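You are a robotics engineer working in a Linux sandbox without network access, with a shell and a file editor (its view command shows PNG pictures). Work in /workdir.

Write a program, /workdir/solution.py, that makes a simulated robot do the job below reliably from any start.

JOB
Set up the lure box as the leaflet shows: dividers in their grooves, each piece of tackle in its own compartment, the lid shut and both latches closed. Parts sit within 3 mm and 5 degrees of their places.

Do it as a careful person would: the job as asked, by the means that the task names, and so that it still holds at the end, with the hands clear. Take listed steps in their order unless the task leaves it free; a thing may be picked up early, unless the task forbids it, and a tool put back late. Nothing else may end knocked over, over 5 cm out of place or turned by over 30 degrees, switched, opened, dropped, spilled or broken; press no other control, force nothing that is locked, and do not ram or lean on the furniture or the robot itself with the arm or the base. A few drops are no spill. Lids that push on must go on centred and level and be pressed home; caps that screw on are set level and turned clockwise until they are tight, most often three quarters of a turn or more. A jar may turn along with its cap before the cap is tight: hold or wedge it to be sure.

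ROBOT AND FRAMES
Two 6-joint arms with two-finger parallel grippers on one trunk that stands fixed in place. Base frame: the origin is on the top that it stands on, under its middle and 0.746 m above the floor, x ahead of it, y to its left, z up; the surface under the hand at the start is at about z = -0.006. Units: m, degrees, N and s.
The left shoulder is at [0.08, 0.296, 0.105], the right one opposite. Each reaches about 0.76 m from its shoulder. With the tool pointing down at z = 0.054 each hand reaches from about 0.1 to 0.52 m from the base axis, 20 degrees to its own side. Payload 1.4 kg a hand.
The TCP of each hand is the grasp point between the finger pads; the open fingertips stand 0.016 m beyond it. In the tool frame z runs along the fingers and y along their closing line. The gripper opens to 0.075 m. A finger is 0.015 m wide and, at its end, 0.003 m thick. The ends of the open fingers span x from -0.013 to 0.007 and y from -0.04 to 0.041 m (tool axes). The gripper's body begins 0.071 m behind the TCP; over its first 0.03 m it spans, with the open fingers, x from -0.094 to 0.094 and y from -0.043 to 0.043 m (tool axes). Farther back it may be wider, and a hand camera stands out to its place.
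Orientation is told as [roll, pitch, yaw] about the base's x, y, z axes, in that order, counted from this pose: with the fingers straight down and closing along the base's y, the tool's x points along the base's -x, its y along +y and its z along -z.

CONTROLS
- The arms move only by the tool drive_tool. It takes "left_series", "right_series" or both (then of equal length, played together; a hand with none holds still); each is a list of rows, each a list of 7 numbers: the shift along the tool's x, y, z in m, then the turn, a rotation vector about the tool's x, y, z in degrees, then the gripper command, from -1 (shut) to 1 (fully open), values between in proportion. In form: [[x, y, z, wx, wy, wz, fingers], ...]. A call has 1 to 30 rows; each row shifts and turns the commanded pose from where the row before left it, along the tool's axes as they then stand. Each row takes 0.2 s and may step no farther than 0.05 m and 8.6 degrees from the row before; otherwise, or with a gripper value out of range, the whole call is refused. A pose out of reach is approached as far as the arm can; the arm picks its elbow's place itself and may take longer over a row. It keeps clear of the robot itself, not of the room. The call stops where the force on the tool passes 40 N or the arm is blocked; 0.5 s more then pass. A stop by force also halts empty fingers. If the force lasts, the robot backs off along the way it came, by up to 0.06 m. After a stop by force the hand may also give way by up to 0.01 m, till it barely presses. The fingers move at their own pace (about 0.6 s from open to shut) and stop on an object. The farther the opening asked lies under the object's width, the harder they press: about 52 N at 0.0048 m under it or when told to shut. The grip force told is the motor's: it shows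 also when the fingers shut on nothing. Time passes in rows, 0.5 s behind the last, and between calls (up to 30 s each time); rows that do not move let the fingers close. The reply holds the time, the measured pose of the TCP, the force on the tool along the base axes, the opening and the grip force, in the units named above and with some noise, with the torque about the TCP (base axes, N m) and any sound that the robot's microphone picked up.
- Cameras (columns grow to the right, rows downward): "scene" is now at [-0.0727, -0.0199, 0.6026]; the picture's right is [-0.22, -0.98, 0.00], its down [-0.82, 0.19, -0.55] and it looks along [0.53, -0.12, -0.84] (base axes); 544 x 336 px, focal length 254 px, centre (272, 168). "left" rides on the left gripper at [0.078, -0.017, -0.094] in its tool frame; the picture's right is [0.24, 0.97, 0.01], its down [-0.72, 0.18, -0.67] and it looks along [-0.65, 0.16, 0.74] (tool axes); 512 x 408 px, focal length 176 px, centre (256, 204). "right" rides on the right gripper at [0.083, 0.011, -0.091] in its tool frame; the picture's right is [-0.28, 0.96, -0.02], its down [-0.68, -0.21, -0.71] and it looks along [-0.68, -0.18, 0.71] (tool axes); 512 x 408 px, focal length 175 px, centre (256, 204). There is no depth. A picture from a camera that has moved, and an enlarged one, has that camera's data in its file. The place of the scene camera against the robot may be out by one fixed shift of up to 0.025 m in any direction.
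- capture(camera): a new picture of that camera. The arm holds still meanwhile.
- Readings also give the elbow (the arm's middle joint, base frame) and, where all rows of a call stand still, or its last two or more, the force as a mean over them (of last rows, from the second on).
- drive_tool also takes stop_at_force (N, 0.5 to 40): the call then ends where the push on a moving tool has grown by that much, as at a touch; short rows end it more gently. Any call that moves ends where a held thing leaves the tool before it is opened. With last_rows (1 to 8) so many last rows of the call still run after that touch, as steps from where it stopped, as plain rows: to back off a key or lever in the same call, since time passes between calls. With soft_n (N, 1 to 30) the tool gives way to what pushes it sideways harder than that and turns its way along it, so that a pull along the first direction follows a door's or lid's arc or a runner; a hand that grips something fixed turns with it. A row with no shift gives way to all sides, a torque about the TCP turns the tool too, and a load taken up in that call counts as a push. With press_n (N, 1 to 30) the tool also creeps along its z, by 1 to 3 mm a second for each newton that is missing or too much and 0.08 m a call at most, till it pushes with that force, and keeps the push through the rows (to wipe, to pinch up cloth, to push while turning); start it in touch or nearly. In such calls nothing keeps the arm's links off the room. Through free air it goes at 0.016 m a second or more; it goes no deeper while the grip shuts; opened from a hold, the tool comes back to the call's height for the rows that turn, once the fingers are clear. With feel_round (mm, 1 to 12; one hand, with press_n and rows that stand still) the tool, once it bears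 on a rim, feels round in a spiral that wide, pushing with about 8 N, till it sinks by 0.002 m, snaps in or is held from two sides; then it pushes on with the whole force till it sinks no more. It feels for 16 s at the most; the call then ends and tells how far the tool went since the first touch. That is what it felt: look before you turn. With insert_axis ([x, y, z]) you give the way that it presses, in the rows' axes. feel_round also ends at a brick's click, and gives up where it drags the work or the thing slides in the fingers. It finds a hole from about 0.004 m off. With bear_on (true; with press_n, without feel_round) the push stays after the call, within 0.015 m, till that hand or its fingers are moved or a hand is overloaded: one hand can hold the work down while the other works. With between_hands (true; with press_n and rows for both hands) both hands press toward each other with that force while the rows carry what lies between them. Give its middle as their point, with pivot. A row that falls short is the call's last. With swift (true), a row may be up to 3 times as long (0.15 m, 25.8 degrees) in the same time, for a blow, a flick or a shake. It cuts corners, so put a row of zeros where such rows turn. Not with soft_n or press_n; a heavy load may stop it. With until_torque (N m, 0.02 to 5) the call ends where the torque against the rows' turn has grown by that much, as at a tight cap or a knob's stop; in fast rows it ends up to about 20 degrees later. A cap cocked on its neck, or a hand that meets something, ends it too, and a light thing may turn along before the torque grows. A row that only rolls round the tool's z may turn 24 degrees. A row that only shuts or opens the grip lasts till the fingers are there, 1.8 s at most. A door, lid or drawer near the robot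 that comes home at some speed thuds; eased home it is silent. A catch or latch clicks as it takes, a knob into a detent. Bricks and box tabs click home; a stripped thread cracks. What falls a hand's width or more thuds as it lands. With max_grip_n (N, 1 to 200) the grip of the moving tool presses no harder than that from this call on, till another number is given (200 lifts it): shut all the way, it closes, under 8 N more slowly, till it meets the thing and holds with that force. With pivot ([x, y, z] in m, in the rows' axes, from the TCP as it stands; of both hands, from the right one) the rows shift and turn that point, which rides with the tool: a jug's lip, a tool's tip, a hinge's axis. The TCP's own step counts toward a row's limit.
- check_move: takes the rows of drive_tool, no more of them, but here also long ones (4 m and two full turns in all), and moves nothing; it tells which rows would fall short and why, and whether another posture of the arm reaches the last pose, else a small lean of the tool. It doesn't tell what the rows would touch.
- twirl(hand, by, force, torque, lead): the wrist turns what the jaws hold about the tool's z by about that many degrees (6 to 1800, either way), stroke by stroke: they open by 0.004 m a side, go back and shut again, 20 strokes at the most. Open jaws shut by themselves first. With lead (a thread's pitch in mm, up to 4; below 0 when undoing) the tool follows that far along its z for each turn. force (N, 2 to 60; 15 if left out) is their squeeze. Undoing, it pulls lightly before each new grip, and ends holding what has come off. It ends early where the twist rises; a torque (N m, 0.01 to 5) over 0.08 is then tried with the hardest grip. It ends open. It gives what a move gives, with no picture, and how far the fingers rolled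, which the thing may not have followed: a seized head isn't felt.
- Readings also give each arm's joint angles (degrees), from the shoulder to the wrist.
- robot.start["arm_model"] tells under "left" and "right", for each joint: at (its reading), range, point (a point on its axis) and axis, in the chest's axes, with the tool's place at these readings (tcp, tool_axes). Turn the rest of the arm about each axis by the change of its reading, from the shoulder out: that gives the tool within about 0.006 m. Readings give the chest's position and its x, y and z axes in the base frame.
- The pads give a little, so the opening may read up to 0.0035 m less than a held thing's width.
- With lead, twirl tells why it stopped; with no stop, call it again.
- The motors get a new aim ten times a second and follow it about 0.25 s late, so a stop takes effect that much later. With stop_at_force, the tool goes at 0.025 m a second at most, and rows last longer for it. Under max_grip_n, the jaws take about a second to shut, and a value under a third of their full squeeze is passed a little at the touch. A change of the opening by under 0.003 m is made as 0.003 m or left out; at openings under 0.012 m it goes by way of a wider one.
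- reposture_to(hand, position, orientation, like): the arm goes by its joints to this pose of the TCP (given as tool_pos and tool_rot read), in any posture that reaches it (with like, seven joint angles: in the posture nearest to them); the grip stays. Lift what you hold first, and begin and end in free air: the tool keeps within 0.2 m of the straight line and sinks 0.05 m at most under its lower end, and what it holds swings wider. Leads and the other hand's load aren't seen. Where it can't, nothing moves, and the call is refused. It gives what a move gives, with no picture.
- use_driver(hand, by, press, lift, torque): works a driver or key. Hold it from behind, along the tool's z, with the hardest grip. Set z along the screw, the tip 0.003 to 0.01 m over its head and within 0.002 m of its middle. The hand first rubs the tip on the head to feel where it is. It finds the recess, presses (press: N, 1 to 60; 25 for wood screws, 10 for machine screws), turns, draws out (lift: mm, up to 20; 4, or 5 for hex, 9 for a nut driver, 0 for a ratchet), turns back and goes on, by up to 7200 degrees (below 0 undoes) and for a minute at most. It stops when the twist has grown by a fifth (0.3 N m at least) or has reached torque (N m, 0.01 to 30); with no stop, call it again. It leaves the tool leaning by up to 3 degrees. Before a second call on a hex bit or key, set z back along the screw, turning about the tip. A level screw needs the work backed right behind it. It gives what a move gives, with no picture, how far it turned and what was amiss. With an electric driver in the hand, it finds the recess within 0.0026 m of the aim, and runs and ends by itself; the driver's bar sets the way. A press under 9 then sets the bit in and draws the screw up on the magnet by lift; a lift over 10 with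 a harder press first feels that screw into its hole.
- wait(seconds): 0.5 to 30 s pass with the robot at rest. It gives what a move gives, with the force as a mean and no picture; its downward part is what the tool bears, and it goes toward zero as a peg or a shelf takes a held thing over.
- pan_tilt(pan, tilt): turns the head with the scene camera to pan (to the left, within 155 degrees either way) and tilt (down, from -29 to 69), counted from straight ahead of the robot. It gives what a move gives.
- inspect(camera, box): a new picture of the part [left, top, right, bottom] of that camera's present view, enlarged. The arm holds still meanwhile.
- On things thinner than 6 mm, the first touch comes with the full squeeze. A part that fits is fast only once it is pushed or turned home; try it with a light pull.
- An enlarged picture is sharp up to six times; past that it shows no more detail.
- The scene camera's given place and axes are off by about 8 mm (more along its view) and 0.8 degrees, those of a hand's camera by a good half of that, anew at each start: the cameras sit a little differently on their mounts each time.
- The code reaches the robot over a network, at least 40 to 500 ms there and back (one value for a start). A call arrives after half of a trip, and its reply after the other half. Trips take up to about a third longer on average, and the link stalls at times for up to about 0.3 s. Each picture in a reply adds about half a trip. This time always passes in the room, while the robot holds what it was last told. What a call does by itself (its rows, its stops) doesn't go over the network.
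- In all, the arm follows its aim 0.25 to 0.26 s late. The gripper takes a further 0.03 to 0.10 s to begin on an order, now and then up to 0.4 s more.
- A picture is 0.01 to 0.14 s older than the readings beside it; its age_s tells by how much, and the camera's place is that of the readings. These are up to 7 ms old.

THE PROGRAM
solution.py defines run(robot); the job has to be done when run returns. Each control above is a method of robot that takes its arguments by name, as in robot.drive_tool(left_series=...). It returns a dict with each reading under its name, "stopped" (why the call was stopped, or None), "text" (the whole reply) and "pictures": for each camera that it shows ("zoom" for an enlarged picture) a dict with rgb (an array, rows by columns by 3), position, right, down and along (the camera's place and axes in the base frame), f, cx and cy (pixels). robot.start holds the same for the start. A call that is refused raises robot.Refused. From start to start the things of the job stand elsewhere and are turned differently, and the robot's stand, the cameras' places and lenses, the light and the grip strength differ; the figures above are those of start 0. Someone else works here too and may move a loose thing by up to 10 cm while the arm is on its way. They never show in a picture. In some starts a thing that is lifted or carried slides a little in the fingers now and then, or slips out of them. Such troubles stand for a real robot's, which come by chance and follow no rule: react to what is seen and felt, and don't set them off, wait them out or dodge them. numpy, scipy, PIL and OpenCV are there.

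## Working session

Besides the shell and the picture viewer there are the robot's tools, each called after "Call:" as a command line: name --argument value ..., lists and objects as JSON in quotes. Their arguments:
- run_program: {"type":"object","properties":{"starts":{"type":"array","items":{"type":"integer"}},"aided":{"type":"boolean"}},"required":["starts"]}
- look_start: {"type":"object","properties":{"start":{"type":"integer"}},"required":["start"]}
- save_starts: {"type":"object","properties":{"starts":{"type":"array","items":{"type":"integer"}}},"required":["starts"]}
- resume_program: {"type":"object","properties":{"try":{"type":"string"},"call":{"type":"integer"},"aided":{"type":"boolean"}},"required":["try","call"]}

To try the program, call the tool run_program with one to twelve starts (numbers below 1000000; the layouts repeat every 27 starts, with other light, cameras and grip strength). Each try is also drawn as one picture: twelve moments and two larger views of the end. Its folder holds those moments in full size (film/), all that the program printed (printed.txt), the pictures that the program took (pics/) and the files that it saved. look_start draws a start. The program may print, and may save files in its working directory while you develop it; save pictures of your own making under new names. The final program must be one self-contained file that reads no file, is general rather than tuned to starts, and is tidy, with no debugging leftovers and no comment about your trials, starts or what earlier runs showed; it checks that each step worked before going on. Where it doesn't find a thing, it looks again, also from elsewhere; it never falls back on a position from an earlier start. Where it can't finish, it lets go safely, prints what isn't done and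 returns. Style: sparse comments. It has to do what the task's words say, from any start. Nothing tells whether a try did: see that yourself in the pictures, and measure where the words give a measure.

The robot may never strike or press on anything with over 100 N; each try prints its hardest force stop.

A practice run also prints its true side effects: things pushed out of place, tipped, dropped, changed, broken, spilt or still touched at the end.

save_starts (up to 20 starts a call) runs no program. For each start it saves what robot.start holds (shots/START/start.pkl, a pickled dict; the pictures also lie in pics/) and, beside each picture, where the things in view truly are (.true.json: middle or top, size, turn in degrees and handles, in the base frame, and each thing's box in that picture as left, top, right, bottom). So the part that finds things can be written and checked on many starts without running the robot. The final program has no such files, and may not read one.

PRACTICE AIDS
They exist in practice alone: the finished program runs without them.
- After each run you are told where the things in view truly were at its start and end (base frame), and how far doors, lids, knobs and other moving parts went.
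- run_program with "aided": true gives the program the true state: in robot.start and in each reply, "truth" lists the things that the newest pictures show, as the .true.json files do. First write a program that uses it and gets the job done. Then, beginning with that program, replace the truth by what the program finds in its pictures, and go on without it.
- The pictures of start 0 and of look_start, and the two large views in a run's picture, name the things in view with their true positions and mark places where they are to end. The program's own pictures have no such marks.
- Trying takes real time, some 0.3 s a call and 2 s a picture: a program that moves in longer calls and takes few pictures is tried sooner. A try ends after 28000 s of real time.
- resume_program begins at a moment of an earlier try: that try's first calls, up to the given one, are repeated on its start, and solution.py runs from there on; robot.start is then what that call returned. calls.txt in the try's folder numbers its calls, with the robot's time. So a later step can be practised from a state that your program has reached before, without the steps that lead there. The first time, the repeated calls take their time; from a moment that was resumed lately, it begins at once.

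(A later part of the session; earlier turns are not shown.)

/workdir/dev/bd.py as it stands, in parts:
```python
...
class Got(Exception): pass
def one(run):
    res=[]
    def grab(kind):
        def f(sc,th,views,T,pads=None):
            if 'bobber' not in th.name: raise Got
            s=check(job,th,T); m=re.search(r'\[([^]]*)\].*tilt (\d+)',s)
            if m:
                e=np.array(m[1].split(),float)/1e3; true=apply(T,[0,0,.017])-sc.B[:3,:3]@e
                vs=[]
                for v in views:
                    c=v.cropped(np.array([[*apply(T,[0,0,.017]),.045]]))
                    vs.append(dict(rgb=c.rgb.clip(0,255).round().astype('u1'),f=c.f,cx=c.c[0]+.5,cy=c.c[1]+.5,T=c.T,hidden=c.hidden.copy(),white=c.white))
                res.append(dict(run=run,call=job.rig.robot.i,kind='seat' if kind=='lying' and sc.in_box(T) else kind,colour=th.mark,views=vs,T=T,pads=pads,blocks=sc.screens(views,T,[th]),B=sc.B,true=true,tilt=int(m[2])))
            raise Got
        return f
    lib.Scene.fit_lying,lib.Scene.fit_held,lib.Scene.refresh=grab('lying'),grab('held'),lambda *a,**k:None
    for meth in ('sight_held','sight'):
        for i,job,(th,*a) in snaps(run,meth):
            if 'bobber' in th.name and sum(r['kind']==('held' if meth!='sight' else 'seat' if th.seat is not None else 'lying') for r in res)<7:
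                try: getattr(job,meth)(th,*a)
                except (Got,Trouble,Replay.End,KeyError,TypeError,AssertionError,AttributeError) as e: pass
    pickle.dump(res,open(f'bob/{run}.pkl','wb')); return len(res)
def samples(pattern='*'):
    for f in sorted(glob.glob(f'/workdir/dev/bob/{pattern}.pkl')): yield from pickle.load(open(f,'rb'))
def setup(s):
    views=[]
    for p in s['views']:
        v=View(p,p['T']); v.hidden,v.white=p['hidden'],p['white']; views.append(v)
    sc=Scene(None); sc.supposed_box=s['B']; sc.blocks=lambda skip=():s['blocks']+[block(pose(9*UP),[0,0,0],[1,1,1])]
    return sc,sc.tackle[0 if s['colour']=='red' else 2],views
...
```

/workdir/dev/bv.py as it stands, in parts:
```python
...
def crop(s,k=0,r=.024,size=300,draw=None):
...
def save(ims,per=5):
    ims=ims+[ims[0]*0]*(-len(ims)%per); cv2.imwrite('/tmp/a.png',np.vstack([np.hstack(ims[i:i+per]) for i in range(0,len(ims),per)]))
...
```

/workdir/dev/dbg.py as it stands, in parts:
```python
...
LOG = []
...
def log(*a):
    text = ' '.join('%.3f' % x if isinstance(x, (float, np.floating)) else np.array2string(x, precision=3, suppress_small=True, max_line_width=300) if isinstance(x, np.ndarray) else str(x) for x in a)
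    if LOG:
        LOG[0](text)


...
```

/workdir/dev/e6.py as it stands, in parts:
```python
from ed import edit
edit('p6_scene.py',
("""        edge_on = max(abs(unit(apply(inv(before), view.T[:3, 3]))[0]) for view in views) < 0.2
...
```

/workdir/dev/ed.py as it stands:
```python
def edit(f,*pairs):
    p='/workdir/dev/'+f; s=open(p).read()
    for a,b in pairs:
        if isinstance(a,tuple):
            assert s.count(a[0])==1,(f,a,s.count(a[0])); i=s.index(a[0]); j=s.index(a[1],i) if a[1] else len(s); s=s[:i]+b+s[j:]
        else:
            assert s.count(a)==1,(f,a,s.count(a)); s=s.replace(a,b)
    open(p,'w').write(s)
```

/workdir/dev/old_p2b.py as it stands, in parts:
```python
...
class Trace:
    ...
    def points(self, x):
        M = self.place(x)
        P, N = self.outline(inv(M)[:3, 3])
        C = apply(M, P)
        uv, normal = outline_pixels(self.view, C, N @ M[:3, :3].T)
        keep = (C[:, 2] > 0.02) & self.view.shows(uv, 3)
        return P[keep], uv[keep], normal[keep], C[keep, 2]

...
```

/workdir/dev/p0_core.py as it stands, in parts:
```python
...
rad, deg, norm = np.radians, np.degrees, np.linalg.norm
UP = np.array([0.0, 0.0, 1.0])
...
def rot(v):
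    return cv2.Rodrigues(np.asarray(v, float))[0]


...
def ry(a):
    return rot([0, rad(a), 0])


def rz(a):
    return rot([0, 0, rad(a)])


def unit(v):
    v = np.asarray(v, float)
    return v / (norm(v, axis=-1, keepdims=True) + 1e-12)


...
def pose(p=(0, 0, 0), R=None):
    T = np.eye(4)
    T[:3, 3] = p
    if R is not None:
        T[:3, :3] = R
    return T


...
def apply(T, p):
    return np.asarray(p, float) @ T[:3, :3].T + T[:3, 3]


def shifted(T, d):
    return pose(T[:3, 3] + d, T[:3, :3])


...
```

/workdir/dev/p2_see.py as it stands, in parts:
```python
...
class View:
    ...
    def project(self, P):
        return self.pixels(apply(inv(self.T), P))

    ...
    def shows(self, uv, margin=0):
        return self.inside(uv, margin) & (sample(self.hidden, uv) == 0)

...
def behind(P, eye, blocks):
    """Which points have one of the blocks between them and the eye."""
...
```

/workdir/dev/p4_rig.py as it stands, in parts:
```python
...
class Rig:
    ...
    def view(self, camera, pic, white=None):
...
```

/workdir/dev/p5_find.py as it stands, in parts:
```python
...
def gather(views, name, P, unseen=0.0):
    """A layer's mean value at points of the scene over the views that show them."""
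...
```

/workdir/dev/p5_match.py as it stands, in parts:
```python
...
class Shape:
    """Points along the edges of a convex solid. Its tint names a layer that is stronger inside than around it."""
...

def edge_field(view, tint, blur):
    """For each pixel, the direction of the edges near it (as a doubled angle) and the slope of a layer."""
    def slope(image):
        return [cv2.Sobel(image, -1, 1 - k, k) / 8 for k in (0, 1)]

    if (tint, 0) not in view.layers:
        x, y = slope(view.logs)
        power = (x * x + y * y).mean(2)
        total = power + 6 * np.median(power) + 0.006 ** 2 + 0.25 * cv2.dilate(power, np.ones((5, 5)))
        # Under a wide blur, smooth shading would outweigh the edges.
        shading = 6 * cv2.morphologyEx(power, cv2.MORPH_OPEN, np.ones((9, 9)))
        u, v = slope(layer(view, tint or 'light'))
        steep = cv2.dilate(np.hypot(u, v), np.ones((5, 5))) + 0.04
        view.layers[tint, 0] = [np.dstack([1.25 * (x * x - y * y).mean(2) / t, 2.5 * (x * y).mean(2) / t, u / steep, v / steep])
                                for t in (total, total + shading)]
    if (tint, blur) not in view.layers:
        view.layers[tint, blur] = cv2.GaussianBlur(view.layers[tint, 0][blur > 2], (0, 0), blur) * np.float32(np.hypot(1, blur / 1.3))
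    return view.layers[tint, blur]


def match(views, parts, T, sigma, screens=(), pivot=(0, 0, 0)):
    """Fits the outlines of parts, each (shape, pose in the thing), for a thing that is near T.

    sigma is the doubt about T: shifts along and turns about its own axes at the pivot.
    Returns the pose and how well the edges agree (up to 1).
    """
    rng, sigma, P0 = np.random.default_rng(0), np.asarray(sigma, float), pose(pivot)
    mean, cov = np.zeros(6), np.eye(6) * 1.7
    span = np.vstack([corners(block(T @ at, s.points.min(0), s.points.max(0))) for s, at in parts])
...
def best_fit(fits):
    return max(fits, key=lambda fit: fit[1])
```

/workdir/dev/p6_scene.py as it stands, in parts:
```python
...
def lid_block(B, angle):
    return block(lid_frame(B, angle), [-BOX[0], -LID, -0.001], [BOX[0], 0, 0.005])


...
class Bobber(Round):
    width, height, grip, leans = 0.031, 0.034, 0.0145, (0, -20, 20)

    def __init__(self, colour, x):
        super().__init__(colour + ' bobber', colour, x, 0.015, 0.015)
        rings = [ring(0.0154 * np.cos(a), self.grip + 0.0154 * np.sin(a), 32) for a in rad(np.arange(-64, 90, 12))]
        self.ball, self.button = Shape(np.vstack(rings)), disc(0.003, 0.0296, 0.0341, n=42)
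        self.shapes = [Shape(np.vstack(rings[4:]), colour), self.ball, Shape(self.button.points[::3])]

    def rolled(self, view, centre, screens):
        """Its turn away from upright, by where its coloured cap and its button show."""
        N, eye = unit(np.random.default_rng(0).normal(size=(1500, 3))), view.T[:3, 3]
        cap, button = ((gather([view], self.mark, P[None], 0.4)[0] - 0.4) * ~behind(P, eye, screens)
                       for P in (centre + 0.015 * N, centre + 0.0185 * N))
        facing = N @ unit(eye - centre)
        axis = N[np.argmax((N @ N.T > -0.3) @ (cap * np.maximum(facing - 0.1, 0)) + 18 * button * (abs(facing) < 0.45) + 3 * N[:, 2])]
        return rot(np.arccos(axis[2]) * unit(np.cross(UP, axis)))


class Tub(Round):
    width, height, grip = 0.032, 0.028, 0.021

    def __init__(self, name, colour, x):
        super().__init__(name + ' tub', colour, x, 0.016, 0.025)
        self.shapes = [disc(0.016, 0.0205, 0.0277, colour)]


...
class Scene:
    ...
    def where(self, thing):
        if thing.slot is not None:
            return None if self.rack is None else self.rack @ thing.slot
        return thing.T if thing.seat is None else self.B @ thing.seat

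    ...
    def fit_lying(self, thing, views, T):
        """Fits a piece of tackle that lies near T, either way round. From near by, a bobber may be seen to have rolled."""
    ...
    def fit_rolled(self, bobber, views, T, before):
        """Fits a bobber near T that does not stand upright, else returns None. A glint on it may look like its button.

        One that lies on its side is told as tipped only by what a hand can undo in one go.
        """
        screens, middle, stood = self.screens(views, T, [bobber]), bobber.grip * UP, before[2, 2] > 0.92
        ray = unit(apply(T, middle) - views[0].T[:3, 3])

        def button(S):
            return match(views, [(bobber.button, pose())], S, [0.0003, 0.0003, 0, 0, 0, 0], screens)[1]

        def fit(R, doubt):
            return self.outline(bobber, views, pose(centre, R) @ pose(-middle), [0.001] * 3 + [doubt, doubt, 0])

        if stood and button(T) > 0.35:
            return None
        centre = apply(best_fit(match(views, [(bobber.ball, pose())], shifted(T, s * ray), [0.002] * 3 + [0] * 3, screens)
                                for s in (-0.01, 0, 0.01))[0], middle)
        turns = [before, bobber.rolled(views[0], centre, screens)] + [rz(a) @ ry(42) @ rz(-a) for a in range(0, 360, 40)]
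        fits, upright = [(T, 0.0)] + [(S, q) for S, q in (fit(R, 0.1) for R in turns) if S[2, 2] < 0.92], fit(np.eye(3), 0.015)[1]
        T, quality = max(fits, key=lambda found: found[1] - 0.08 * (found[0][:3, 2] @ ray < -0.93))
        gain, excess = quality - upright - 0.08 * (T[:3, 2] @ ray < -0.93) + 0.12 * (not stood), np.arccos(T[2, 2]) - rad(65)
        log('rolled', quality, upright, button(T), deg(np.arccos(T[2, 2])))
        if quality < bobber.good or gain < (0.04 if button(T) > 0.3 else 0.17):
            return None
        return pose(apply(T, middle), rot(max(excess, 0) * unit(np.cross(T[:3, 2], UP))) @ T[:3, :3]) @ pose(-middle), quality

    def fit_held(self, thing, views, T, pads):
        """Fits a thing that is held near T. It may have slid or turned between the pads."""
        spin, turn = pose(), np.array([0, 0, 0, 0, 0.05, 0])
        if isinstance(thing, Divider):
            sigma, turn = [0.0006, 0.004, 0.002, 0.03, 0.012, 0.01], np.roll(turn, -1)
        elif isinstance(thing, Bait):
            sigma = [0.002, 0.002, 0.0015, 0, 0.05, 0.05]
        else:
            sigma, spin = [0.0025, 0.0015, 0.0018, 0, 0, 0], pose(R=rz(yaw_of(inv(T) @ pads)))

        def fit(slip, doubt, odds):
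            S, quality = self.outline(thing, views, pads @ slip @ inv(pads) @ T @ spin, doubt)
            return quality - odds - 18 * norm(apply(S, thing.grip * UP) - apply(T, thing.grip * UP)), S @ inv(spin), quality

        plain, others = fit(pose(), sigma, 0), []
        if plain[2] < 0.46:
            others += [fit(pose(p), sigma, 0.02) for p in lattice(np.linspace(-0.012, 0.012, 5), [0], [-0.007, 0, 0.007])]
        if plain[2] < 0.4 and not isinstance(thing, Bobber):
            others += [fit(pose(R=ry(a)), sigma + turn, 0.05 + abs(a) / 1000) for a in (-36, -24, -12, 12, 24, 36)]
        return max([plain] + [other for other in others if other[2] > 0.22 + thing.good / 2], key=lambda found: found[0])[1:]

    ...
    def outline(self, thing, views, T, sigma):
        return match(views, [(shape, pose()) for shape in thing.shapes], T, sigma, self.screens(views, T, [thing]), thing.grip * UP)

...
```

```bash
cd /workdir; for s in 423 420; do echo "## $s"; sed -n '/== stow/,/== tip/p' runs/043_start$s/out.txt | grep "==\|rolled\|take\|TROUB\|held\|seat" | sed 's/ bobber//; s/ yaw 0.0//; s/TROUBLE.*not where.*/T/' | cut -d' ' -f1,3- | cut -c1-150 | head -42; done
```

```text
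## 423
75 == stow red
79 rolled 0.092 0.052 0.113 46.180
93 T
96 rolled 0.648 0.557 0.741 75.290
96 take red 13.550 right (-15, 0, 0, 0) None moved [  4.8  10.3   8.6  60.9 -22.7   0.9] est-truth [0.9 0.7 0.8] tilt 74
96 T
106 rolled 0.588 0.516 0.440 40.121
106 take red 12.920 right (-36, 0, 0, 255) None moved [-2.3  9.   3.4 38.6 10.8  1.5] est-truth [1.1 1.9 1.4] tilt 74
106 T
109 rolled 0.621 0.554 0.696 75.961
109 take red 6.634 right (-15, 0, 0, 300) None moved [  6.1   6.2   3.4  22.3 -30.7  12. ] est-truth [-0.   0.5  1.1] tilt 74
109 T
119 rolled 0.590 0.507 0.306 44.099
119 take red 12.808 right (-36, 0, 0, 255) None moved [-6.9  7.2  4.2 32.4 29.9 -2.1] est-truth [1.3 2.1 1.4] tilt 74
119 T
129 rolled 0.657 0.542 0.643 75.069
129 take red 12.920 right (-36, 0, 0, 315) None moved [  8.    8.2   6.1  28.2 -45.9  23.8] est-truth [-0.1  0.2  1. ] tilt 74
129 T
139 rolled 0.578 0.487 0.317 44.473
139 take red 12.758 right (-36, 0, 0, 255) None moved [-6.6  7.4  4.1 32.9 29.9 -2.3] est-truth [1.4 2.2 1.3] tilt 74
139 T
149 rolled 0.664 0.549 0.666 75.096
149 take red 12.920 right (-36, 0, 0, 315) None moved [  7.5   8.3   5.9  27.7 -45.7  24. ] est-truth [-0.4  0.2  1.2] tilt 74
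149 T
159 rolled 0.579 0.488 0.325 44.905
159 take red 12.762 right (-36, 0, 0, 255) None moved [-6.9  7.3  4.3 33.1 30.3 -2.3] est-truth [1.4 2.  1.3] tilt 74
159 T
169 rolled 0.662 0.545 0.622 75.120
169 take red 12.920 right (-36, 0, 0, 315) None moved [  7.6   8.2   6.2  27.4 -46.   24.3] est-truth [-0.2 -0.   1.4] tilt 74
169 T
179 rolled 0.579 0.503 0.323 46.146
179 take red 12.784 right (-36, 0, 0, 255) None moved [-7.3  7.5  4.5 33.5 31.7 -2. ] est-truth [1.2 2.1 1.2] tilt 74
179 T
189 rolled 0.663 0.549 0.618 75.139
189 take red 12.782 right (-36, 0, 0, 315) None moved [  7.9   8.1   6.2  26.9 -47.3  24.8] est-truth [-0.5  0.1  1.1] tilt 74
189 T
189 == tip yellow
217 == stow yellow
221 rolled 0.075 0.040 0.067 43.331
235 T
238 rolled 0.561 0.486 0.536 75.568
238 take yellow 13.550 right (-15, 0, 0, 30) None moved [  7.  -13.6   9.5 -56.2 -32.7   2.3] est-truth [ 0.9 -0.2  1.7] tilt 74
## 420
72 == stow red
75 rolled 0.017 0.010 0.059 140.725
75 rolled 0.514 0.431 0.370 42.143
75 take red 13.550 right (-15, 0, 0, 0) None moved [ 53.1 -85.9  -5.1  41.3   8.2   0.3] est-truth [15.3 -0.3 -8.5] tilt 74
75 T
78 rolled 0.358 0.287 0.315 40.296
78 take red 13.550 right (-15, 0, 0, 285) None moved [ -8.   -9.2   1.4 -63.8  23.1 -14.7] est-truth [  8.2   6.2 -12.2] tilt 74
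78 T
88 rolled 0.620 0.506 0.415 36.387
88 take red 12.920 right (-36, 0, 0, 45) None moved [ -6.5   8.6  17.1  52.5 -55.4   0.8] est-truth [-3.  -0.9  1.6] tilt 74
88 T
91 rolled 0.608 0.473 0.645 75.083
91 take red 13.550 right (-15, 0, 0, 225) None moved [ -9.    7.6   8.1  25.7  56.3 -19.9] est-truth [0.2 0.2 1.6] tilt 74
91 T
101 rolled 0.640 0.517 0.465 76.052
101 take red 12.509 right (-42, 0, 0, 300) 12.547 moved [-1.   0.  -1.8  0.1 -0.1 -0.1] est-truth [-1.8  0.   1.4] tilt 74
104 rolled 0.669 0.532 0.548 76.058
104 take red 12.509 right (-42, 0, 0, 300) 12.564 moved [ 0.7 -0.3  0.4  0.  -0.1 -0. ] est-truth [-1.1  0.2  1. ] tilt 74
111 held 0.459 [ 1.7  0.2  0.5 -0.  -0.   0. ] est-truth [-0.6  0.8  1. ] tilt 10
117 take red 13.550 right (-15, 0, 0, 0) 13.550 moved [-0.6 -1.8  0.   0.   0.   0. ] est-truth [ 0.3 -0.6  0. ] tilt 0
120 take red 13.550 right (-15, 0, 0, 0) 13.550 moved [-0.5 -0.1  0.   0.   0.   0. ] est-truth [-0.1 -1.   0.1] tilt 0
130 held 0.543 [0.8 0.3 0.3 0.  0.  0. ] est-truth [-0.2  1.2  0.2] tilt 1
142 seat red 0.523 [-0.8 -1.1  0.1  0.   0.   0. ] est-truth [-0.9  1.3  0.1] tilt 0
142 == tip yellow
171 == stow yellow
180 rolled 0.629 0.513 0.678 75.841
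180 take yellow 13.344 right (20, 0, 0, 345) None moved [ 1.2 14.4 11.3 64.3 -9.4 -0.3] est-truth [-2.5 -0.1  2.5] tilt 74
180 T
187 TROUBLE there is no free way for the right arm
190 rolled 0.708 0.578 0.484 44.449
190 take yellow 13.550 right (-15, 0, 0, 60) None moved [  7.    8.8   4.3  34.9 -27.6  -2.5] est-truth [-2.3  0.7  0.4] tilt 74
190 T
200 rolled 0.589 0.459 0.343 42.064
200 take yellow 13.100 right (30, 0, 0, 60) None moved [-10.8  -9.7  16.3 -61.3  60.   -2.5] est-truth [-2.4  2.1  2.5] tilt 74
200 T
203 rolled 0.636 0.492 0.745 74.025
203 take yellow 10.339 right (-22, 0, 0, 45) None moved [  3.1  14.   17.5  88.5 -41.9  17.9] est-truth [-1.8 -0.8  2.7] tilt 74
203 T
210 TROUBLE there is no free way for the right arm
213 rolled 0.713 0.591 0.523 44.873
213 take yellow 13.550 right (-15, 0, 0, 60) None moved [  7.4   8.7   4.6  34.8 -28.3  -2.7] est-truth [-2.2  0.5  0.7] tilt 74
213 T
```

```bash
cd /workdir/dev; cat bv.py; sed -i 's/ for r in res)<7:/ for r in res)<(30 if run[:3]=="043" else 7):/' bd.py; (time python3 bd.py 043_start426 043_start420 043_start423 043_start424) 2>&1 | tail -5; sed -n '/^def layer/,/^def /p' p2_see.py; grep -n "LOOKS\|'yellow'\|'red'" p2_see.py p5_find.py
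```

```text
from bd import *
def crop(s,k=0,r=.024,size=300,draw=None):
    sc,th,views=setup(s); v=views[k]
    R=v.T[:3,:3]; z=unit(s['true']-v.T[:3,3]); x=unit(np.cross(z,UP)); y=np.cross(z,x); d=norm(s['true']-v.T[:3,3])
    g=np.dstack(np.meshgrid(*[np.linspace(-r,r,size)]*2)); P=s['true']+g[...,:1]*x+g[...,1:]*y
    im=(255*(sample(v.rgb,v.project(P))[:,:,::-1]/255)**.55).astype('u1').copy()
    for T,col in draw or []:
        for sh in th.shapes:
            W=apply(T,sh.seen(v,T,sc.screens(views,T,[th]))[0])-v.T[:3,3]
            for p in (np.c_[W@x,W@y]/(W@z)[:,None]*d/r+1)*(size-1)/2: cv2.circle(im,tuple(np.round(p*16).astype(int)),12,col,-1,cv2.LINE_AA,4)
    cv2.putText(im,'%s %d t%d e%d d%d'%(s['run'][:3]+'_'+s['run'][9:],s['call'],s['tilt'],deg(np.arcsin(-z[2])),d*1e3),(3,14),0,.42,(255,255,0),1)
    return im
def save(ims,per=5):
    ims=ims+[ims[0]*0]*(-len(ims)%per); cv2.imwrite('/tmp/a.png',np.vstack([np.hstack(ims[i:i+per]) for i in range(0,len(ims),per)]))
if __name__=='__main__':
    S=list(samples()); print(len(S),[(k,sum(s['kind']==k for s in S),sum(s['kind']==k and s['tilt']>3 for s in S)) for k in('lying','seat','held')])
    print([(s['run'][:3]+s['run'][9:],s['call'],s['kind'][0],s['tilt']) for s in S if s['tilt']>3])
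    el=lambda s:-unit(s['true']-s['views'][0]['T'][:3,3])[2]
    U=sorted([s for s in S if s['tilt']<3],key=el); Tl={(s['run'],s['tilt']//10):s for s in S if s['tilt']>20}
    save([crop(s) for s in U[:12:2]+U[40::100][:4]+list(Tl.values())[:5]])
[20, 26, 27, 36]

real	3m23.336s
user	5m53.527s
sys	0m2.301s
p5_find.py:4:HUES = {'red': (2, 16), 'orange': (24, 19), 'yellow': (50, 12), 'blue': (217, 19), 'purple': (269, 23), 'pink': (332, 22)}
p5_find.py:204:        head = read('red', lattice([-0.026, -0.021], [-0.004, 0, 0.004], [0.01]), 0.2).mean(1)
p5_find.py:208:        return head * (0.3 + 0.4 * read('pale', body, 0.5).mean(1) + 1.5 * relief) - 3 * read('red', np.vstack([flanks, sides, body[4:]])).mean(1) - bare
```

```bash
cd /workdir/dev; sed -n 1,75p p5_find.py; cat > k25.py <<'E'
from bv import *
def tipped():
    seen=set()
    for s in samples():
        if s['tilt']>20 and s['kind']!='held' and norm(s['true']-apply(s['T'],.017*UP))<.025:
            k=(s['run'],s['colour'],*np.round(s['views'][0]['T'][:3,3]/.04))
            if k not in seen: seen.add(k); yield s
if __name__=='__main__':
    S=[s for s in tipped() if s['tilt']>50]; print(len(S)); save([crop(s,size=200) for s in S[:32]],8)
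E
python3 k25.py
```

```text
# ---------------------------------------------------------------- colours

HUES = {'red': (2, 16), 'orange': (24, 19), 'yellow': (50, 12), 'blue': (217, 19), 'purple': (269, 23), 'pink': (332, 22)}
SHADES = {'cool': [-1, 0, 1], 'warm': [1, -0.5, -0.5], 'dark': [-0.33, -0.33, -0.33]}


def ramp(x, a, b):
    return np.clip((x - a) / (b - a), 0, 1)


def table_colour(view):
    """The colour of the table top: that of the lighter, plain and pale parts of the picture."""
    rgb, grey = view.rgb[::3, ::3], cv2.blur(view.grey, (3, 3))[::3, ::3]
    uv = np.dstack(np.meshgrid(np.arange(0, view.size[0], 3), np.arange(0, view.size[1], 3)))
    plain = ndimage.maximum_filter(grey, 3) < 1.12 * ndimage.minimum_filter(grey, 3) + 3
    good = plain & (view.hidden[::3, ::3] == 0) & (rgb.min(2) > 0.6 * rgb.max(2)) & (view.rays(uv)[..., 2] < -0.4)
    good = good if good.sum() > 30 else np.ones_like(good)
    return np.median(rgb[good & (grey >= 0.65 * np.percentile(grey[good], 90))], axis=0) + 1


def layer(view, name):
    """How much each pixel has the named colour or look, mostly from 0 to 1. The table counts as white."""
    if name not in view.layers:
        view.layers[name] = np.float32(new_layer(view, name))
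    return view.layers[name]


def new_layer(view, name):
    if name == 'hsv':
        return cv2.cvtColor(np.float32((cv2.GaussianBlur(view.rgb, (0, 0), 0.7) + 3) / view.white), cv2.COLOR_RGB2HSV)
    if name in SHADES:
        return np.log(cv2.GaussianBlur(view.rgb, (0, 0), 0.7) + 10) @ SHADES[name]
    hue, saturation, light = cv2.split(layer(view, 'hsv'))

    def near(middle, width):
        return ramp(np.abs(wrap(hue - middle)), 1.4 * width, 0.7 * width)

    if name in HUES:
        if view.veil is not None:
            saturation = saturation * (1 + view.paint(np.zeros_like(view.hidden), corners(view.veil)) / 400)
        return near(*HUES[name]) * ramp(saturation, *((0.15, 0.4) if 180 < HUES[name][0] < 300 else (0.28, 0.55))) * ramp(light, 0.12, 0.3)
    if name == 'green':
        return near(155, 35) * ramp(saturation, 0.07, 0.14) * ramp(saturation, 0.55, 0.4) * ramp(light, 0.95, 0.7)
    if name == 'dusky':
        return near(150, 45) * ramp(saturation, 0.015, 0.04) * ramp(saturation, 0.55, 0.4) * ramp(light, 0.85, 0.7)
    if name == 'olive':
        return near(80, 28) * ramp(saturation, 0.2, 0.35)
    if name == 'wood':
        return near(30, 18) * ramp(saturation, 0.1, 0.2) * ramp(saturation, 0.65, 0.52)
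    if name == 'pale':
        return ramp(saturation, 0.25, 0.16) * ramp(light, 0.35, 0.5)
    if name == 'light':
        return np.log(np.clip(light, 0.2, 2))
    if name == 'busy':
        rough = cv2.morphologyEx(cv2.GaussianBlur(layer(view, 'light'), (0, 0), view.f / 600), cv2.MORPH_GRADIENT,
                                 np.ones((int(view.f / 120) * 2 + 1,) * 2))
        return ramp(rough, 0.12, 0.25)
    if name == 'plain':
        return layer(view, 'pale') * (1 - layer(view, 'busy'))
    if name == 'slats':
        return layer(view, 'busy') * np.maximum(layer(view, 'pale'), layer(view, 'wood'))
    if name == 'ridge':
        ridge = layer(view, 'light') - cv2.GaussianBlur(layer(view, 'light'), (0, 0), view.f / 250)
        return np.tanh(8 * ridge) - layer(view, 'wood')
    raise KeyError(name)


# ---------------------------------------------------------------- searching with marks

def lattice(xs, ys, zs):
    return np.stack(np.meshgrid(xs, ys, zs, indexing='ij'), -1).reshape(-1, 3).astype(float)


def ring(radius, z, n=12):
32
```

View /tmp/a.png

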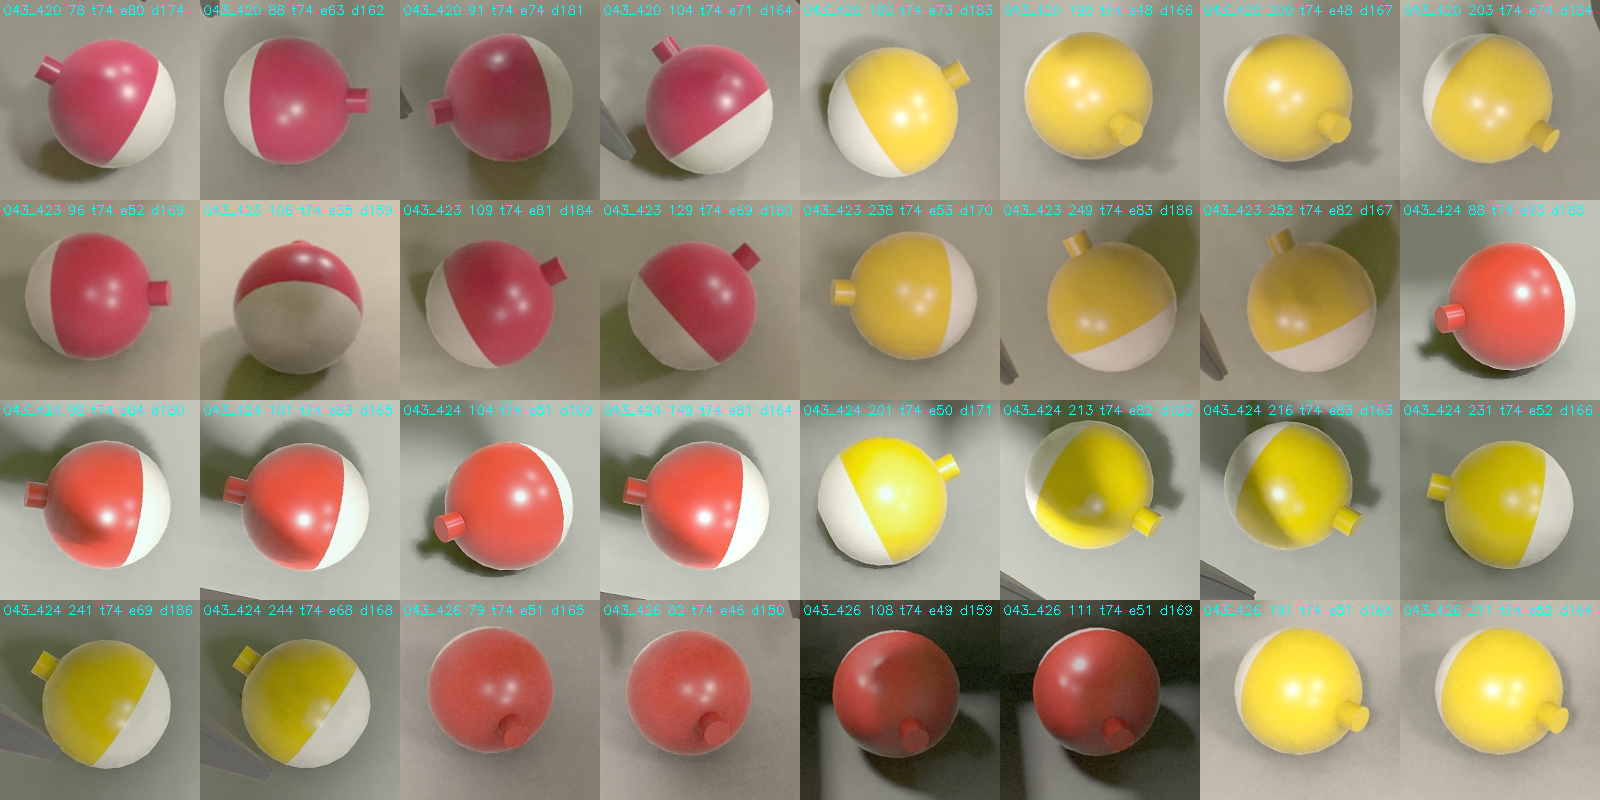

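```bash
cd /workdir/dev; python3 - <<'E'
from ed import edit
edit('p6_scene.py',
(("    def rolled(self, view","class Tub("),"\n"),
("        turns = [before, bobber.rolled(views[0], centre, screens)] + [rz(a) @ ry(42) @ rz(-a) for a in range(0, 360, 40)]\n",
 "        turns = [before] + [rz(a) @ ry(tip) @ rz(-a) for tip, step in ((42, 40), (74, 30), (107, 30)) for a in range(0, 360, step)]\n"))
s=open('p6_scene.py').read().replace("\n\n\n\nclass Tub","\n\n\nclass Tub"); open('p6_scene.py','w').write(s)
E
cat > k24.py <<'E'
from k25 import *
import inspect
out=[]; lib.LOG[:]=[out.append]
if sys.argv[1:]: exec(inspect.getsource(lib.edge_field).replace('[blur > 2]','[1]') if 0 else open('/workdir/dev/p5_match.py').read().split('def edge_field')[1].split('def match')[0].join(['def edge_field','']).replace('[blur > 2]','[1]'),lib.__dict__)
def one(s):
    sc,th,views=setup(s); c=apply(s['T'],th.grip*UP); out.clear()
    T1,q=sc.fit_lying(th,views,pose(c-th.grip*UP)); t=deg(np.arccos(min(1,T1[2,2])))
    return abs(t-min(65,s['tilt']))>6,'%s %d %s %d -> %.0f %s'%(s['run'][2:3]+s['run'][9:],s['call'],s['kind'][0],s['tilt'],t,out),out and list(map(float,out[0].split()[1:]))
from multiprocessing import Pool
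with Pool(2) as P: R=P.map(one,list(tipped()))
for r in R:
    if r[0]: print(r[1])
A=np.array([r[2] for r in R if not r[0]]); print(len(R),'q',np.sort(A[:,0])[:5],'gain',np.sort(A[:,0]-A[:,1])[:8].round(2),'button',np.sort(A[:,2])[:8])
E
time python3 k24.py; python3 k24.py sharp
```

```text
7242 478 s 42 -> 65 ['rolled 0.666 0.332 0.000 73.705']
0302 388 s 42 -> 65 ['rolled 0.780 0.486 0.000 68.321']
0302 412 s 42 -> 0 ['rolled 0.556 0.469 0.082 75.850']
1307 384 s 42 -> 65 ['rolled 0.611 0.338 0.000 73.132']
3424 213 l 74 -> 0 ['rolled 0.496 0.422 0.224 73.442']
3424 216 l 74 -> 0 ['rolled 0.503 0.382 0.114 75.246']
3424 231 l 74 -> 43 ['rolled 0.561 0.512 0.300 43.455']
3424 241 l 74 -> 0 ['rolled 0.568 0.455 0.000 71.344']
42 q [0.365 0.493 0.508 0.513 0.513] gain [0.05 0.06 0.07 0.07 0.07 0.07 0.08 0.08] button [0.    0.    0.    0.355 0.388 0.411 0.441 0.442]
7242 478 s 42 -> 65 ['rolled 0.547 0.277 0.000 74.439']
0302 388 s 42 -> 65 ['rolled 0.549 0.328 0.000 68.603']
0302 412 s 42 -> 65 ['rolled 0.519 0.442 0.480 73.713']
1307 384 s 42 -> 65 ['rolled 0.527 0.296 0.000 75.424']
1307 402 s 42 -> 50 ['rolled 0.485 0.231 0.000 49.507']
3420 78 l 74 -> 0 ['rolled 0.224 0.174 0.205 41.993']
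3424 98 l 74 -> 0 ['rolled 0.445 0.422 0.105 42.769']
3424 101 l 74 -> 0 ['rolled 0.431 0.387 0.074 43.401']
3424 149 l 74 -> 0 ['rolled 0.421 0.368 0.083 44.341']
3424 231 l 74 -> 0 ['rolled 0.484 0.435 0.268 64.442']
3424 241 l 74 -> 0 ['rolled 0.536 0.433 0.000 71.974']
3424 244 l 74 -> 0 ['rolled 0.504 0.425 0.000 97.319']
42 q [0.467 0.513 0.52  0.522 0.523] gain [0.05 0.06 0.06 0.08 0.09 0.09 0.09 0.09] button [0.    0.    0.388 0.42  0.439 0.439 0.441 0.446]
real	1m36.695s
user	2m40.114s
sys	0m7.100s
```

```bash
cd /workdir/dev; python3 - <<'E'
from ed import edit
edit('p6_scene.py',
("Shape(self.button.points[::3])]\n",'''Shape(self.button.points[::3])]

    def off_colour(self, view, T, screens):
        """The share of what shows of it at T that is white where it should be coloured, or the other way round."""
        N, centre, eye = unit(np.random.default_rng(0).normal(size=(4000, 3))), apply(T, self.grip * UP), view.T[:3, 3]
        P, facing = centre + 0.0154 * N, N @ unit(eye - centre)
        weight = facing * (facing > 0.3) * ~behind(P, eye, screens) * view.shows(view.project(P))
        return weight @ abs(gather([view], self.mark, P[None])[0] - (N @ T[:3, 2] > -0.28)) / (weight.sum() + 10)
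'''),
(("        ray = unit(apply(T, middle) - views[0].T[:3, 3])\n\n        def button","    def fit_held("),'''        ray = unit(apply(T, middle) - views[0].T[:3, 3])

        def signs(S):
            button = match(views, [(bobber.button, pose())], S, [0.0003, 0.0003, 0, 0, 0, 0], screens)[1]
            return 0.3 * button - 2 * bobber.off_colour(views[0], S, screens)

        def fit(R, doubt, odds):
            S, quality = self.outline(bobber, views, pose(centre, R) @ pose(-middle), [0.001] * 3 + [doubt, doubt, 0])
            return S, quality, quality + signs(S) + odds

        if stood and signs(T) > 0.06:
            return None
        centre = apply(best_fit(match(views, [(bobber.ball, pose())], shifted(T, s * ray), [0.002] * 3 + [0] * 3, screens)
                                for s in (-0.01, 0, 0.01))[0], middle)
        turns = sorted((rz(a) @ ry(tip) @ rz(-a) for tip in bobber.rests for a in range(0, 360, 20)),
                       key=lambda R: bobber.off_colour(views[0], pose(centre, R) @ pose(-middle), screens))
        fits = [fit(R, 0.1, 0) for R in turns[:9]] + [fit(before, 0.05, 0.1)]
        upright = fit(np.eye(3), 0.015, 0.15 * stood)
        T, quality, rating = max([upright] + [found for found in fits if found[0][2, 2] < 0.87], key=lambda found: found[2])
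        log('rolled', quality, max([f[2] for f in fits if f[0][2, 2] < 0.87] + [-1]) - upright[2], signs(T), deg(np.arccos(T[2, 2])))
        if T is upright[0] or quality < bobber.good:
            return None
        excess = max(np.arccos(T[2, 2]) - rad(75), 0)
        return pose(apply(T, middle), rot(excess * unit(np.cross(T[:3, 2], UP))) @ T[:3, :3]) @ pose(-middle), quality

'''),
("    width, height, grip, leans = 0.031, 0.034, 0.0145, (0, -20, 20)\n","    width, height, grip, leans, rests = 0.031, 0.034, 0.0145, (0, -20, 20), (42, 74, 107)\n"))
E
sed -i 's/min(65,/min(75,/' k24.py bb.py; sed -i 's/np.sort(A\[:,0\]-A\[:,1\])/np.sort(A[:,1])/' k24.py; time python3 k24.py
cat > k26.py <<'E'
from bv import *
out=[]; lib.LOG[:]=[out.append]
def one(s):
    sc,th,views=setup(s); out.clear(); T1,q=sc.fit_lying(th,views,s['T'])
    return (float(out[0].split()[2]) if out else -9,'%s %d %s %s'%(s['run'][2:3]+s['run'][9:],s['call'],s['kind'][0],out))
from multiprocessing import Pool
with Pool(2) as P: R=list(P.imap(one,(s for s in samples() if s['kind']!='held' and s['tilt']<5 and norm(s["true"]-s["T"][:3,3])<.027)))
print(len(R),sum(r[0]>-9 for r in R)); [print(r[1]) for r in sorted(R)[::-1][:8]]
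E
python3 k26.py
```

```text
7242 478 s 42 -> 73 ['rolled 0.681 0.209 -0.137 72.764']
3420 78 l 74 -> 0 ['rolled 0.293 0.774 -0.275 105.227']
3420 190 l 74 -> 33 ['rolled 0.710 0.086 0.072 32.829']
3420 200 l 74 -> 36 ['rolled 0.633 0.095 0.055 36.286']
42 q [0.463 0.48  0.486 0.496 0.503] gain [0.09 0.12 0.17 0.18 0.18 0.21 0.22 0.23] button [-0.317 -0.304 -0.145 -0.14  -0.124 -0.118 -0.116 -0.098]
345 114
9238 385 l ['rolled 0.350 0.787 -0.242 107.837']
7238 409 l ['rolled 0.358 0.233 -0.505 111.383']
7238 397 l ['rolled 0.328 0.221 -0.768 106.261']
9242 401 s ['rolled 0.591 0.170 -0.258 102.640']
7242 366 s ['rolled 0.639 0.151 -0.293 105.499']
7242 384 s ['rolled 0.624 0.114 -0.328 105.735']
4223 267 s ['rolled 0.574 0.077 -0.360 101.633']
4220 267 s ['rolled 0.666 0.051 -0.355 102.899']
real	0m45.370s
user	1m15.969s
sys	0m5.717s
```

```bash
cd /workdir/dev; cat > k27.py <<'E'
from bv import *
ims=[]; want=sys.argv[1:]
for s in samples():
    if '%s:%d'%(s['run'][2:3]+s['run'][9:],s['call']) in want and s['kind']!='held':
        sc,th,views=setup(s); T1,q=sc.fit_lying(th,views,pose(apply(s['T'],th.grip*UP)-th.grip*UP)); ims.append(crop(s,size=260,draw=[(T1,(0,255,0))]))
save(ims,6)
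E
python3 k27.py 7242:478 3420:78 3420:190 3420:200 9238:385 7238:409 7238:397 9242:401 7242:366 4223:267 4220:267
```

```text
(no output)
```

View /tmp/a.png

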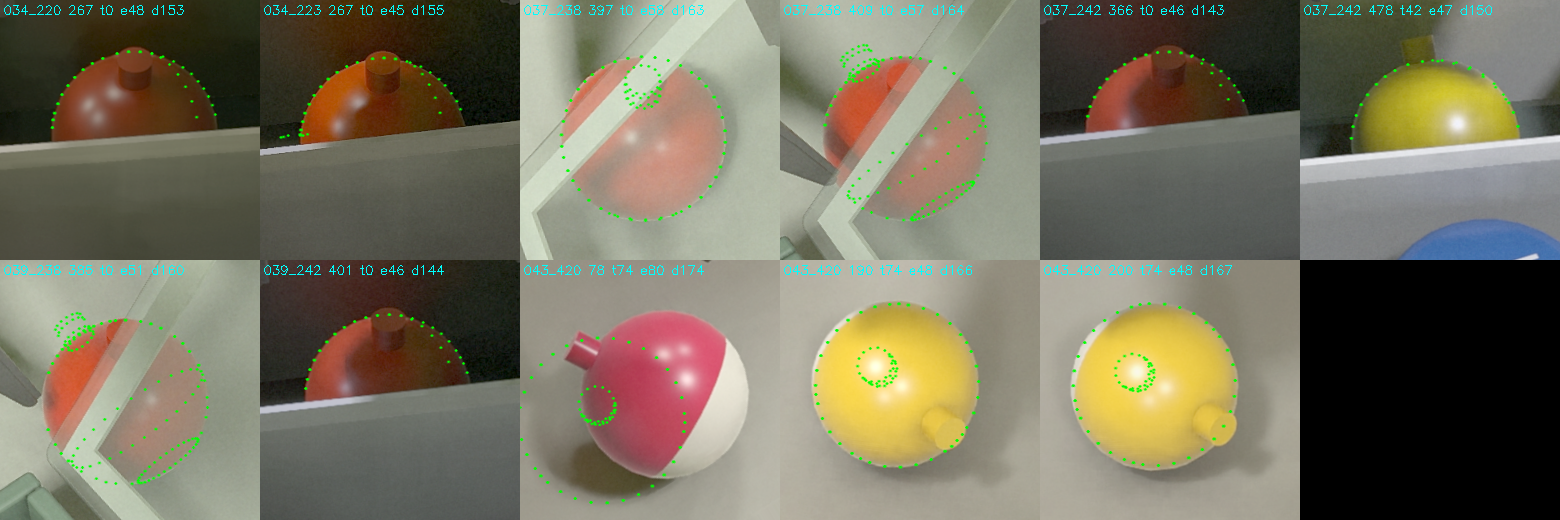

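```bash
cd /workdir/dev; python3 - <<'E'
from ed import edit
edit('p6_scene.py',
("        return weight @ abs(gather([view], self.mark, P[None])[0] - (N @ T[:3, 2] > -0.28)) / (weight.sum() + 10)\n",
"        white, coloured = (gather([view], name, P[None])[0] for name in ('pale', self.mark))\n        return weight @ np.where(N @ T[:3, 2] > -0.28, white, coloured) / (weight.sum() + 10)\n"),
("""        def signs(S):
""","""        def off_colour(S):
            return bobber.off_colour(views[0], S, screens + [lid_block(self.B, self.lid + a) for a in (-3, 3)])

        def signs(S):
"""),
("0.3 * button - 2 * bobber.off_colour(views[0], S, screens)","0.3 * (button or -0.3) - 2 * off_colour(S)"),
("key=lambda R: bobber.off_colour(views[0], pose(centre, R) @ pose(-middle), screens))","key=lambda R: off_colour(pose(centre, R) @ pose(-middle)))"),
("quality + signs(S) + odds","quality + signs(S) + odds - 0.15 * (S[:3, 2] @ ray < -0.93 and not odds)"))
E
python3 k24.py; python3 k26.py
```

```text
3420 78 l 74 -> 0 ['rolled 0.293 0.419 0.038 105.227']
3420 200 l 74 -> 0 ['rolled 0.482 -0.062 0.016 0.237']
42 q [0.435 0.463 0.48  0.486 0.496] gain [0.03 0.09 0.09 0.1  0.1  0.16 0.17 0.18] button [-0.117 -0.097 -0.092 -0.086 -0.002  0.015  0.037  0.049]
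345 12
1421 219 l ['rolled 0.688 -0.011 -0.108 0.153']
7238 397 l ['rolled 0.363 -0.093 0.038 0.045']
0266 440 s ['rolled 0.570 -0.326 0.003 0.479']
5233 414 s ['rolled 0.532 -0.348 0.058 0.476']
9216 450 s ['rolled 0.607 -0.369 0.009 0.543']
8225 576 l ['rolled 0.621 -0.451 0.146 0.041']
8225 588 l ['rolled 0.635 -0.472 0.151 0.188']
9221 345 l ['rolled 0.621 -0.511 0.205 0.252']
```

```bash
cd /workdir/dev; sed -i 's/for R in turns\[:9\]\]/for R in turns[:16]]/' p6_scene.py; python3 k24.py;  python3 k27.py 1421:219 3420:200 3420:190 3426:79 3426:108 3426:191
```

```text
3420 78 l 74 -> 0 ['rolled 0.293 0.419 0.038 105.227']
42 q [0.463 0.48  0.486 0.496 0.503] gain [0.03 0.09 0.09 0.1  0.1  0.14 0.17 0.19] button [-0.117 -0.097 -0.092 -0.086 -0.002  0.015  0.037  0.053]
```

View /tmp/a.png

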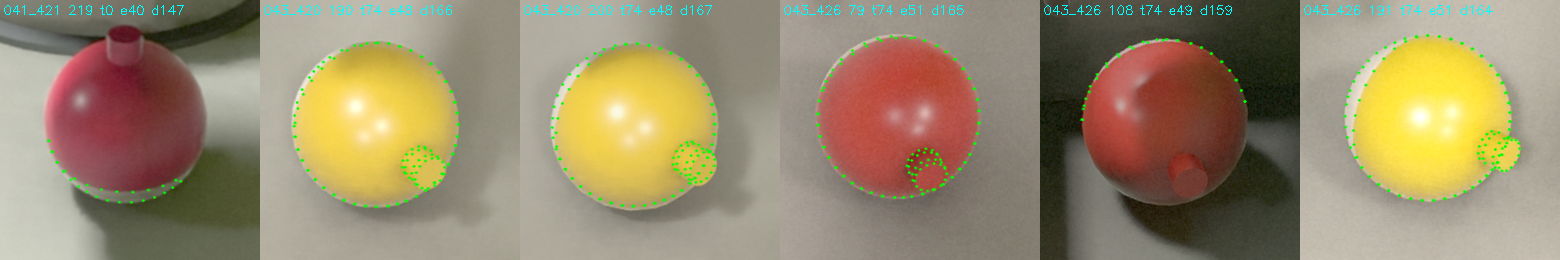

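```bash
cd /workdir/dev; sed -n 1,102p p2_see.py
```

```text
# ---------------------------------------------------------------- pictures

def camera_pose(pic):
    U, _, V = np.linalg.svd(np.array([pic['right'], pic['down'], pic['along']]).T)
    return pose(pic['position'], U @ V)


def sample(image, uv):
    uv = np.asarray(uv, np.float32)
    flat = uv.reshape(-1, 2)
    n = len(flat)
    grid = np.resize(flat, (n // 1024 + 1, 1024, 2)) if n > 1024 else np.resize(flat, (1, n + 1, 2))
    out = cv2.remap(image, grid, None, cv2.INTER_LINEAR, borderMode=cv2.BORDER_REPLICATE)
    return out.reshape(-1, *image.shape[2:])[:n].reshape(uv.shape[:-1] + image.shape[2:])


class View:
    """A picture, the best guess of its camera's pose, and a mask of what hides the scene.

    The veil is a clear solid that makes the colours behind it paler.
    """

    def __init__(self, pic, T):
        self.rgb = np.asarray(pic['rgb'], np.float32)
        self.grey = cv2.cvtColor(self.rgb, cv2.COLOR_RGB2GRAY)
        self.logs = np.log(cv2.GaussianBlur(self.rgb, (0, 0), 0.6) + 40)
        self.f, self.c, self.T = pic['f'], np.array([pic['cx'], pic['cy']]) - 0.5, T
        self.size = np.array(self.grey.shape[::-1])
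        self.hidden, self.layers, self.white, self.veil = np.zeros(self.grey.shape, np.uint8), {}, None, None

    def pixels(self, C):
        return self.c + self.f * C[..., :2] / np.maximum(C[..., 2:], 1e-3)

    def project(self, P):
        return self.pixels(apply(inv(self.T), P))

    def rays(self, uv):
        xy = (np.asarray(uv, float) - self.c) / self.f
        return unit(np.concatenate([xy, np.ones_like(xy[..., :1])], -1)) @ self.T[:3, :3].T

    def on_level(self, uv, z):
        d = self.rays(uv)
        return self.T[:3, 3] + d * (z - self.T[2, 3]) / np.minimum(d[..., 2:], -1e-3)

    def inside(self, uv, margin=0):
        return ((uv >= margin) & (uv <= self.size - 1 - margin)).all(-1)

    def shows(self, uv, margin=0):
        return self.inside(uv, margin) & (sample(self.hidden, uv) == 0)

    def paint(self, mask, points, grow=0.0):
        """Fills the outline of a convex solid given by points or balls."""
        points = np.asarray(points, float)
        C = apply(inv(self.T), points[:, :3])
        radius = grow + (points[:, 3] if points.shape[1] > 3 else np.zeros(len(C)))
        if radius.any():
            C = (C[:, None] + radius[:, None, None] * STAR).reshape(-1, 3)
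        front = C[:, 2] > 0.01
        if not front.any():
            return mask
        if not front.all():
            a, b = C[front][::max(1, front.sum() // 24), None], C[~front][None, ::max(1, (~front).sum() // 24)]
            cut = a + (b - a) * (a[..., 2:] - 0.01) / (a[..., 2:] - b[..., 2:])
            C = np.vstack([C[front], cut.reshape(-1, 3)])
        hull = cv2.convexHull(np.clip(self.pixels(C), -2e6, 2e6).astype(np.float32))
        return cv2.fillConvexPoly(mask, np.round(hull).astype(np.int32), 255)

    def hide(self, points, grow=0.0):
        self.paint(self.hidden, points, grow)

    def cropped(self, balls):
        """The part of the view around these balls."""
        left, top, w, h = cv2.boundingRect(self.paint(np.zeros_like(self.hidden), balls))
        part, view = np.s_[top:top + h + 8, left:left + w + 8], copy.copy(self)
        view.rgb, view.grey, view.logs, view.hidden = (image[part].copy() for image in (self.rgb, self.grey, self.logs, self.hidden))
        view.c, view.size, view.layers = self.c - [left, top], np.array(view.grey.shape[::-1]), {}
        return view

    def without(self, solids):
        view = copy.copy(self)
        view.hidden = self.hidden.copy()
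        for solid in solids:
            view.hide(corners(solid))
        return view


STAR = unit([[i, j, k] for i in (-1, 0, 1) for j in (-1, 0, 1) for k in (-1, 0, 1) if i or j or k])


def behind(P, eye, blocks):
    """Which points have one of the blocks between them and the eye."""
    hit = np.zeros(len(P), bool)
    for T, half, _ in blocks:
        I = inv(T)
        e = apply(I, eye)
        d = apply(I, P) - e + 1e-12
        a, b = (-half - e) / d, (half - e) / d
        near, far = np.minimum(a, b).max(1), np.maximum(a, b).min(1)
        hit |= (near < far) & (near < 1) & (far > 0)
    return hit
```

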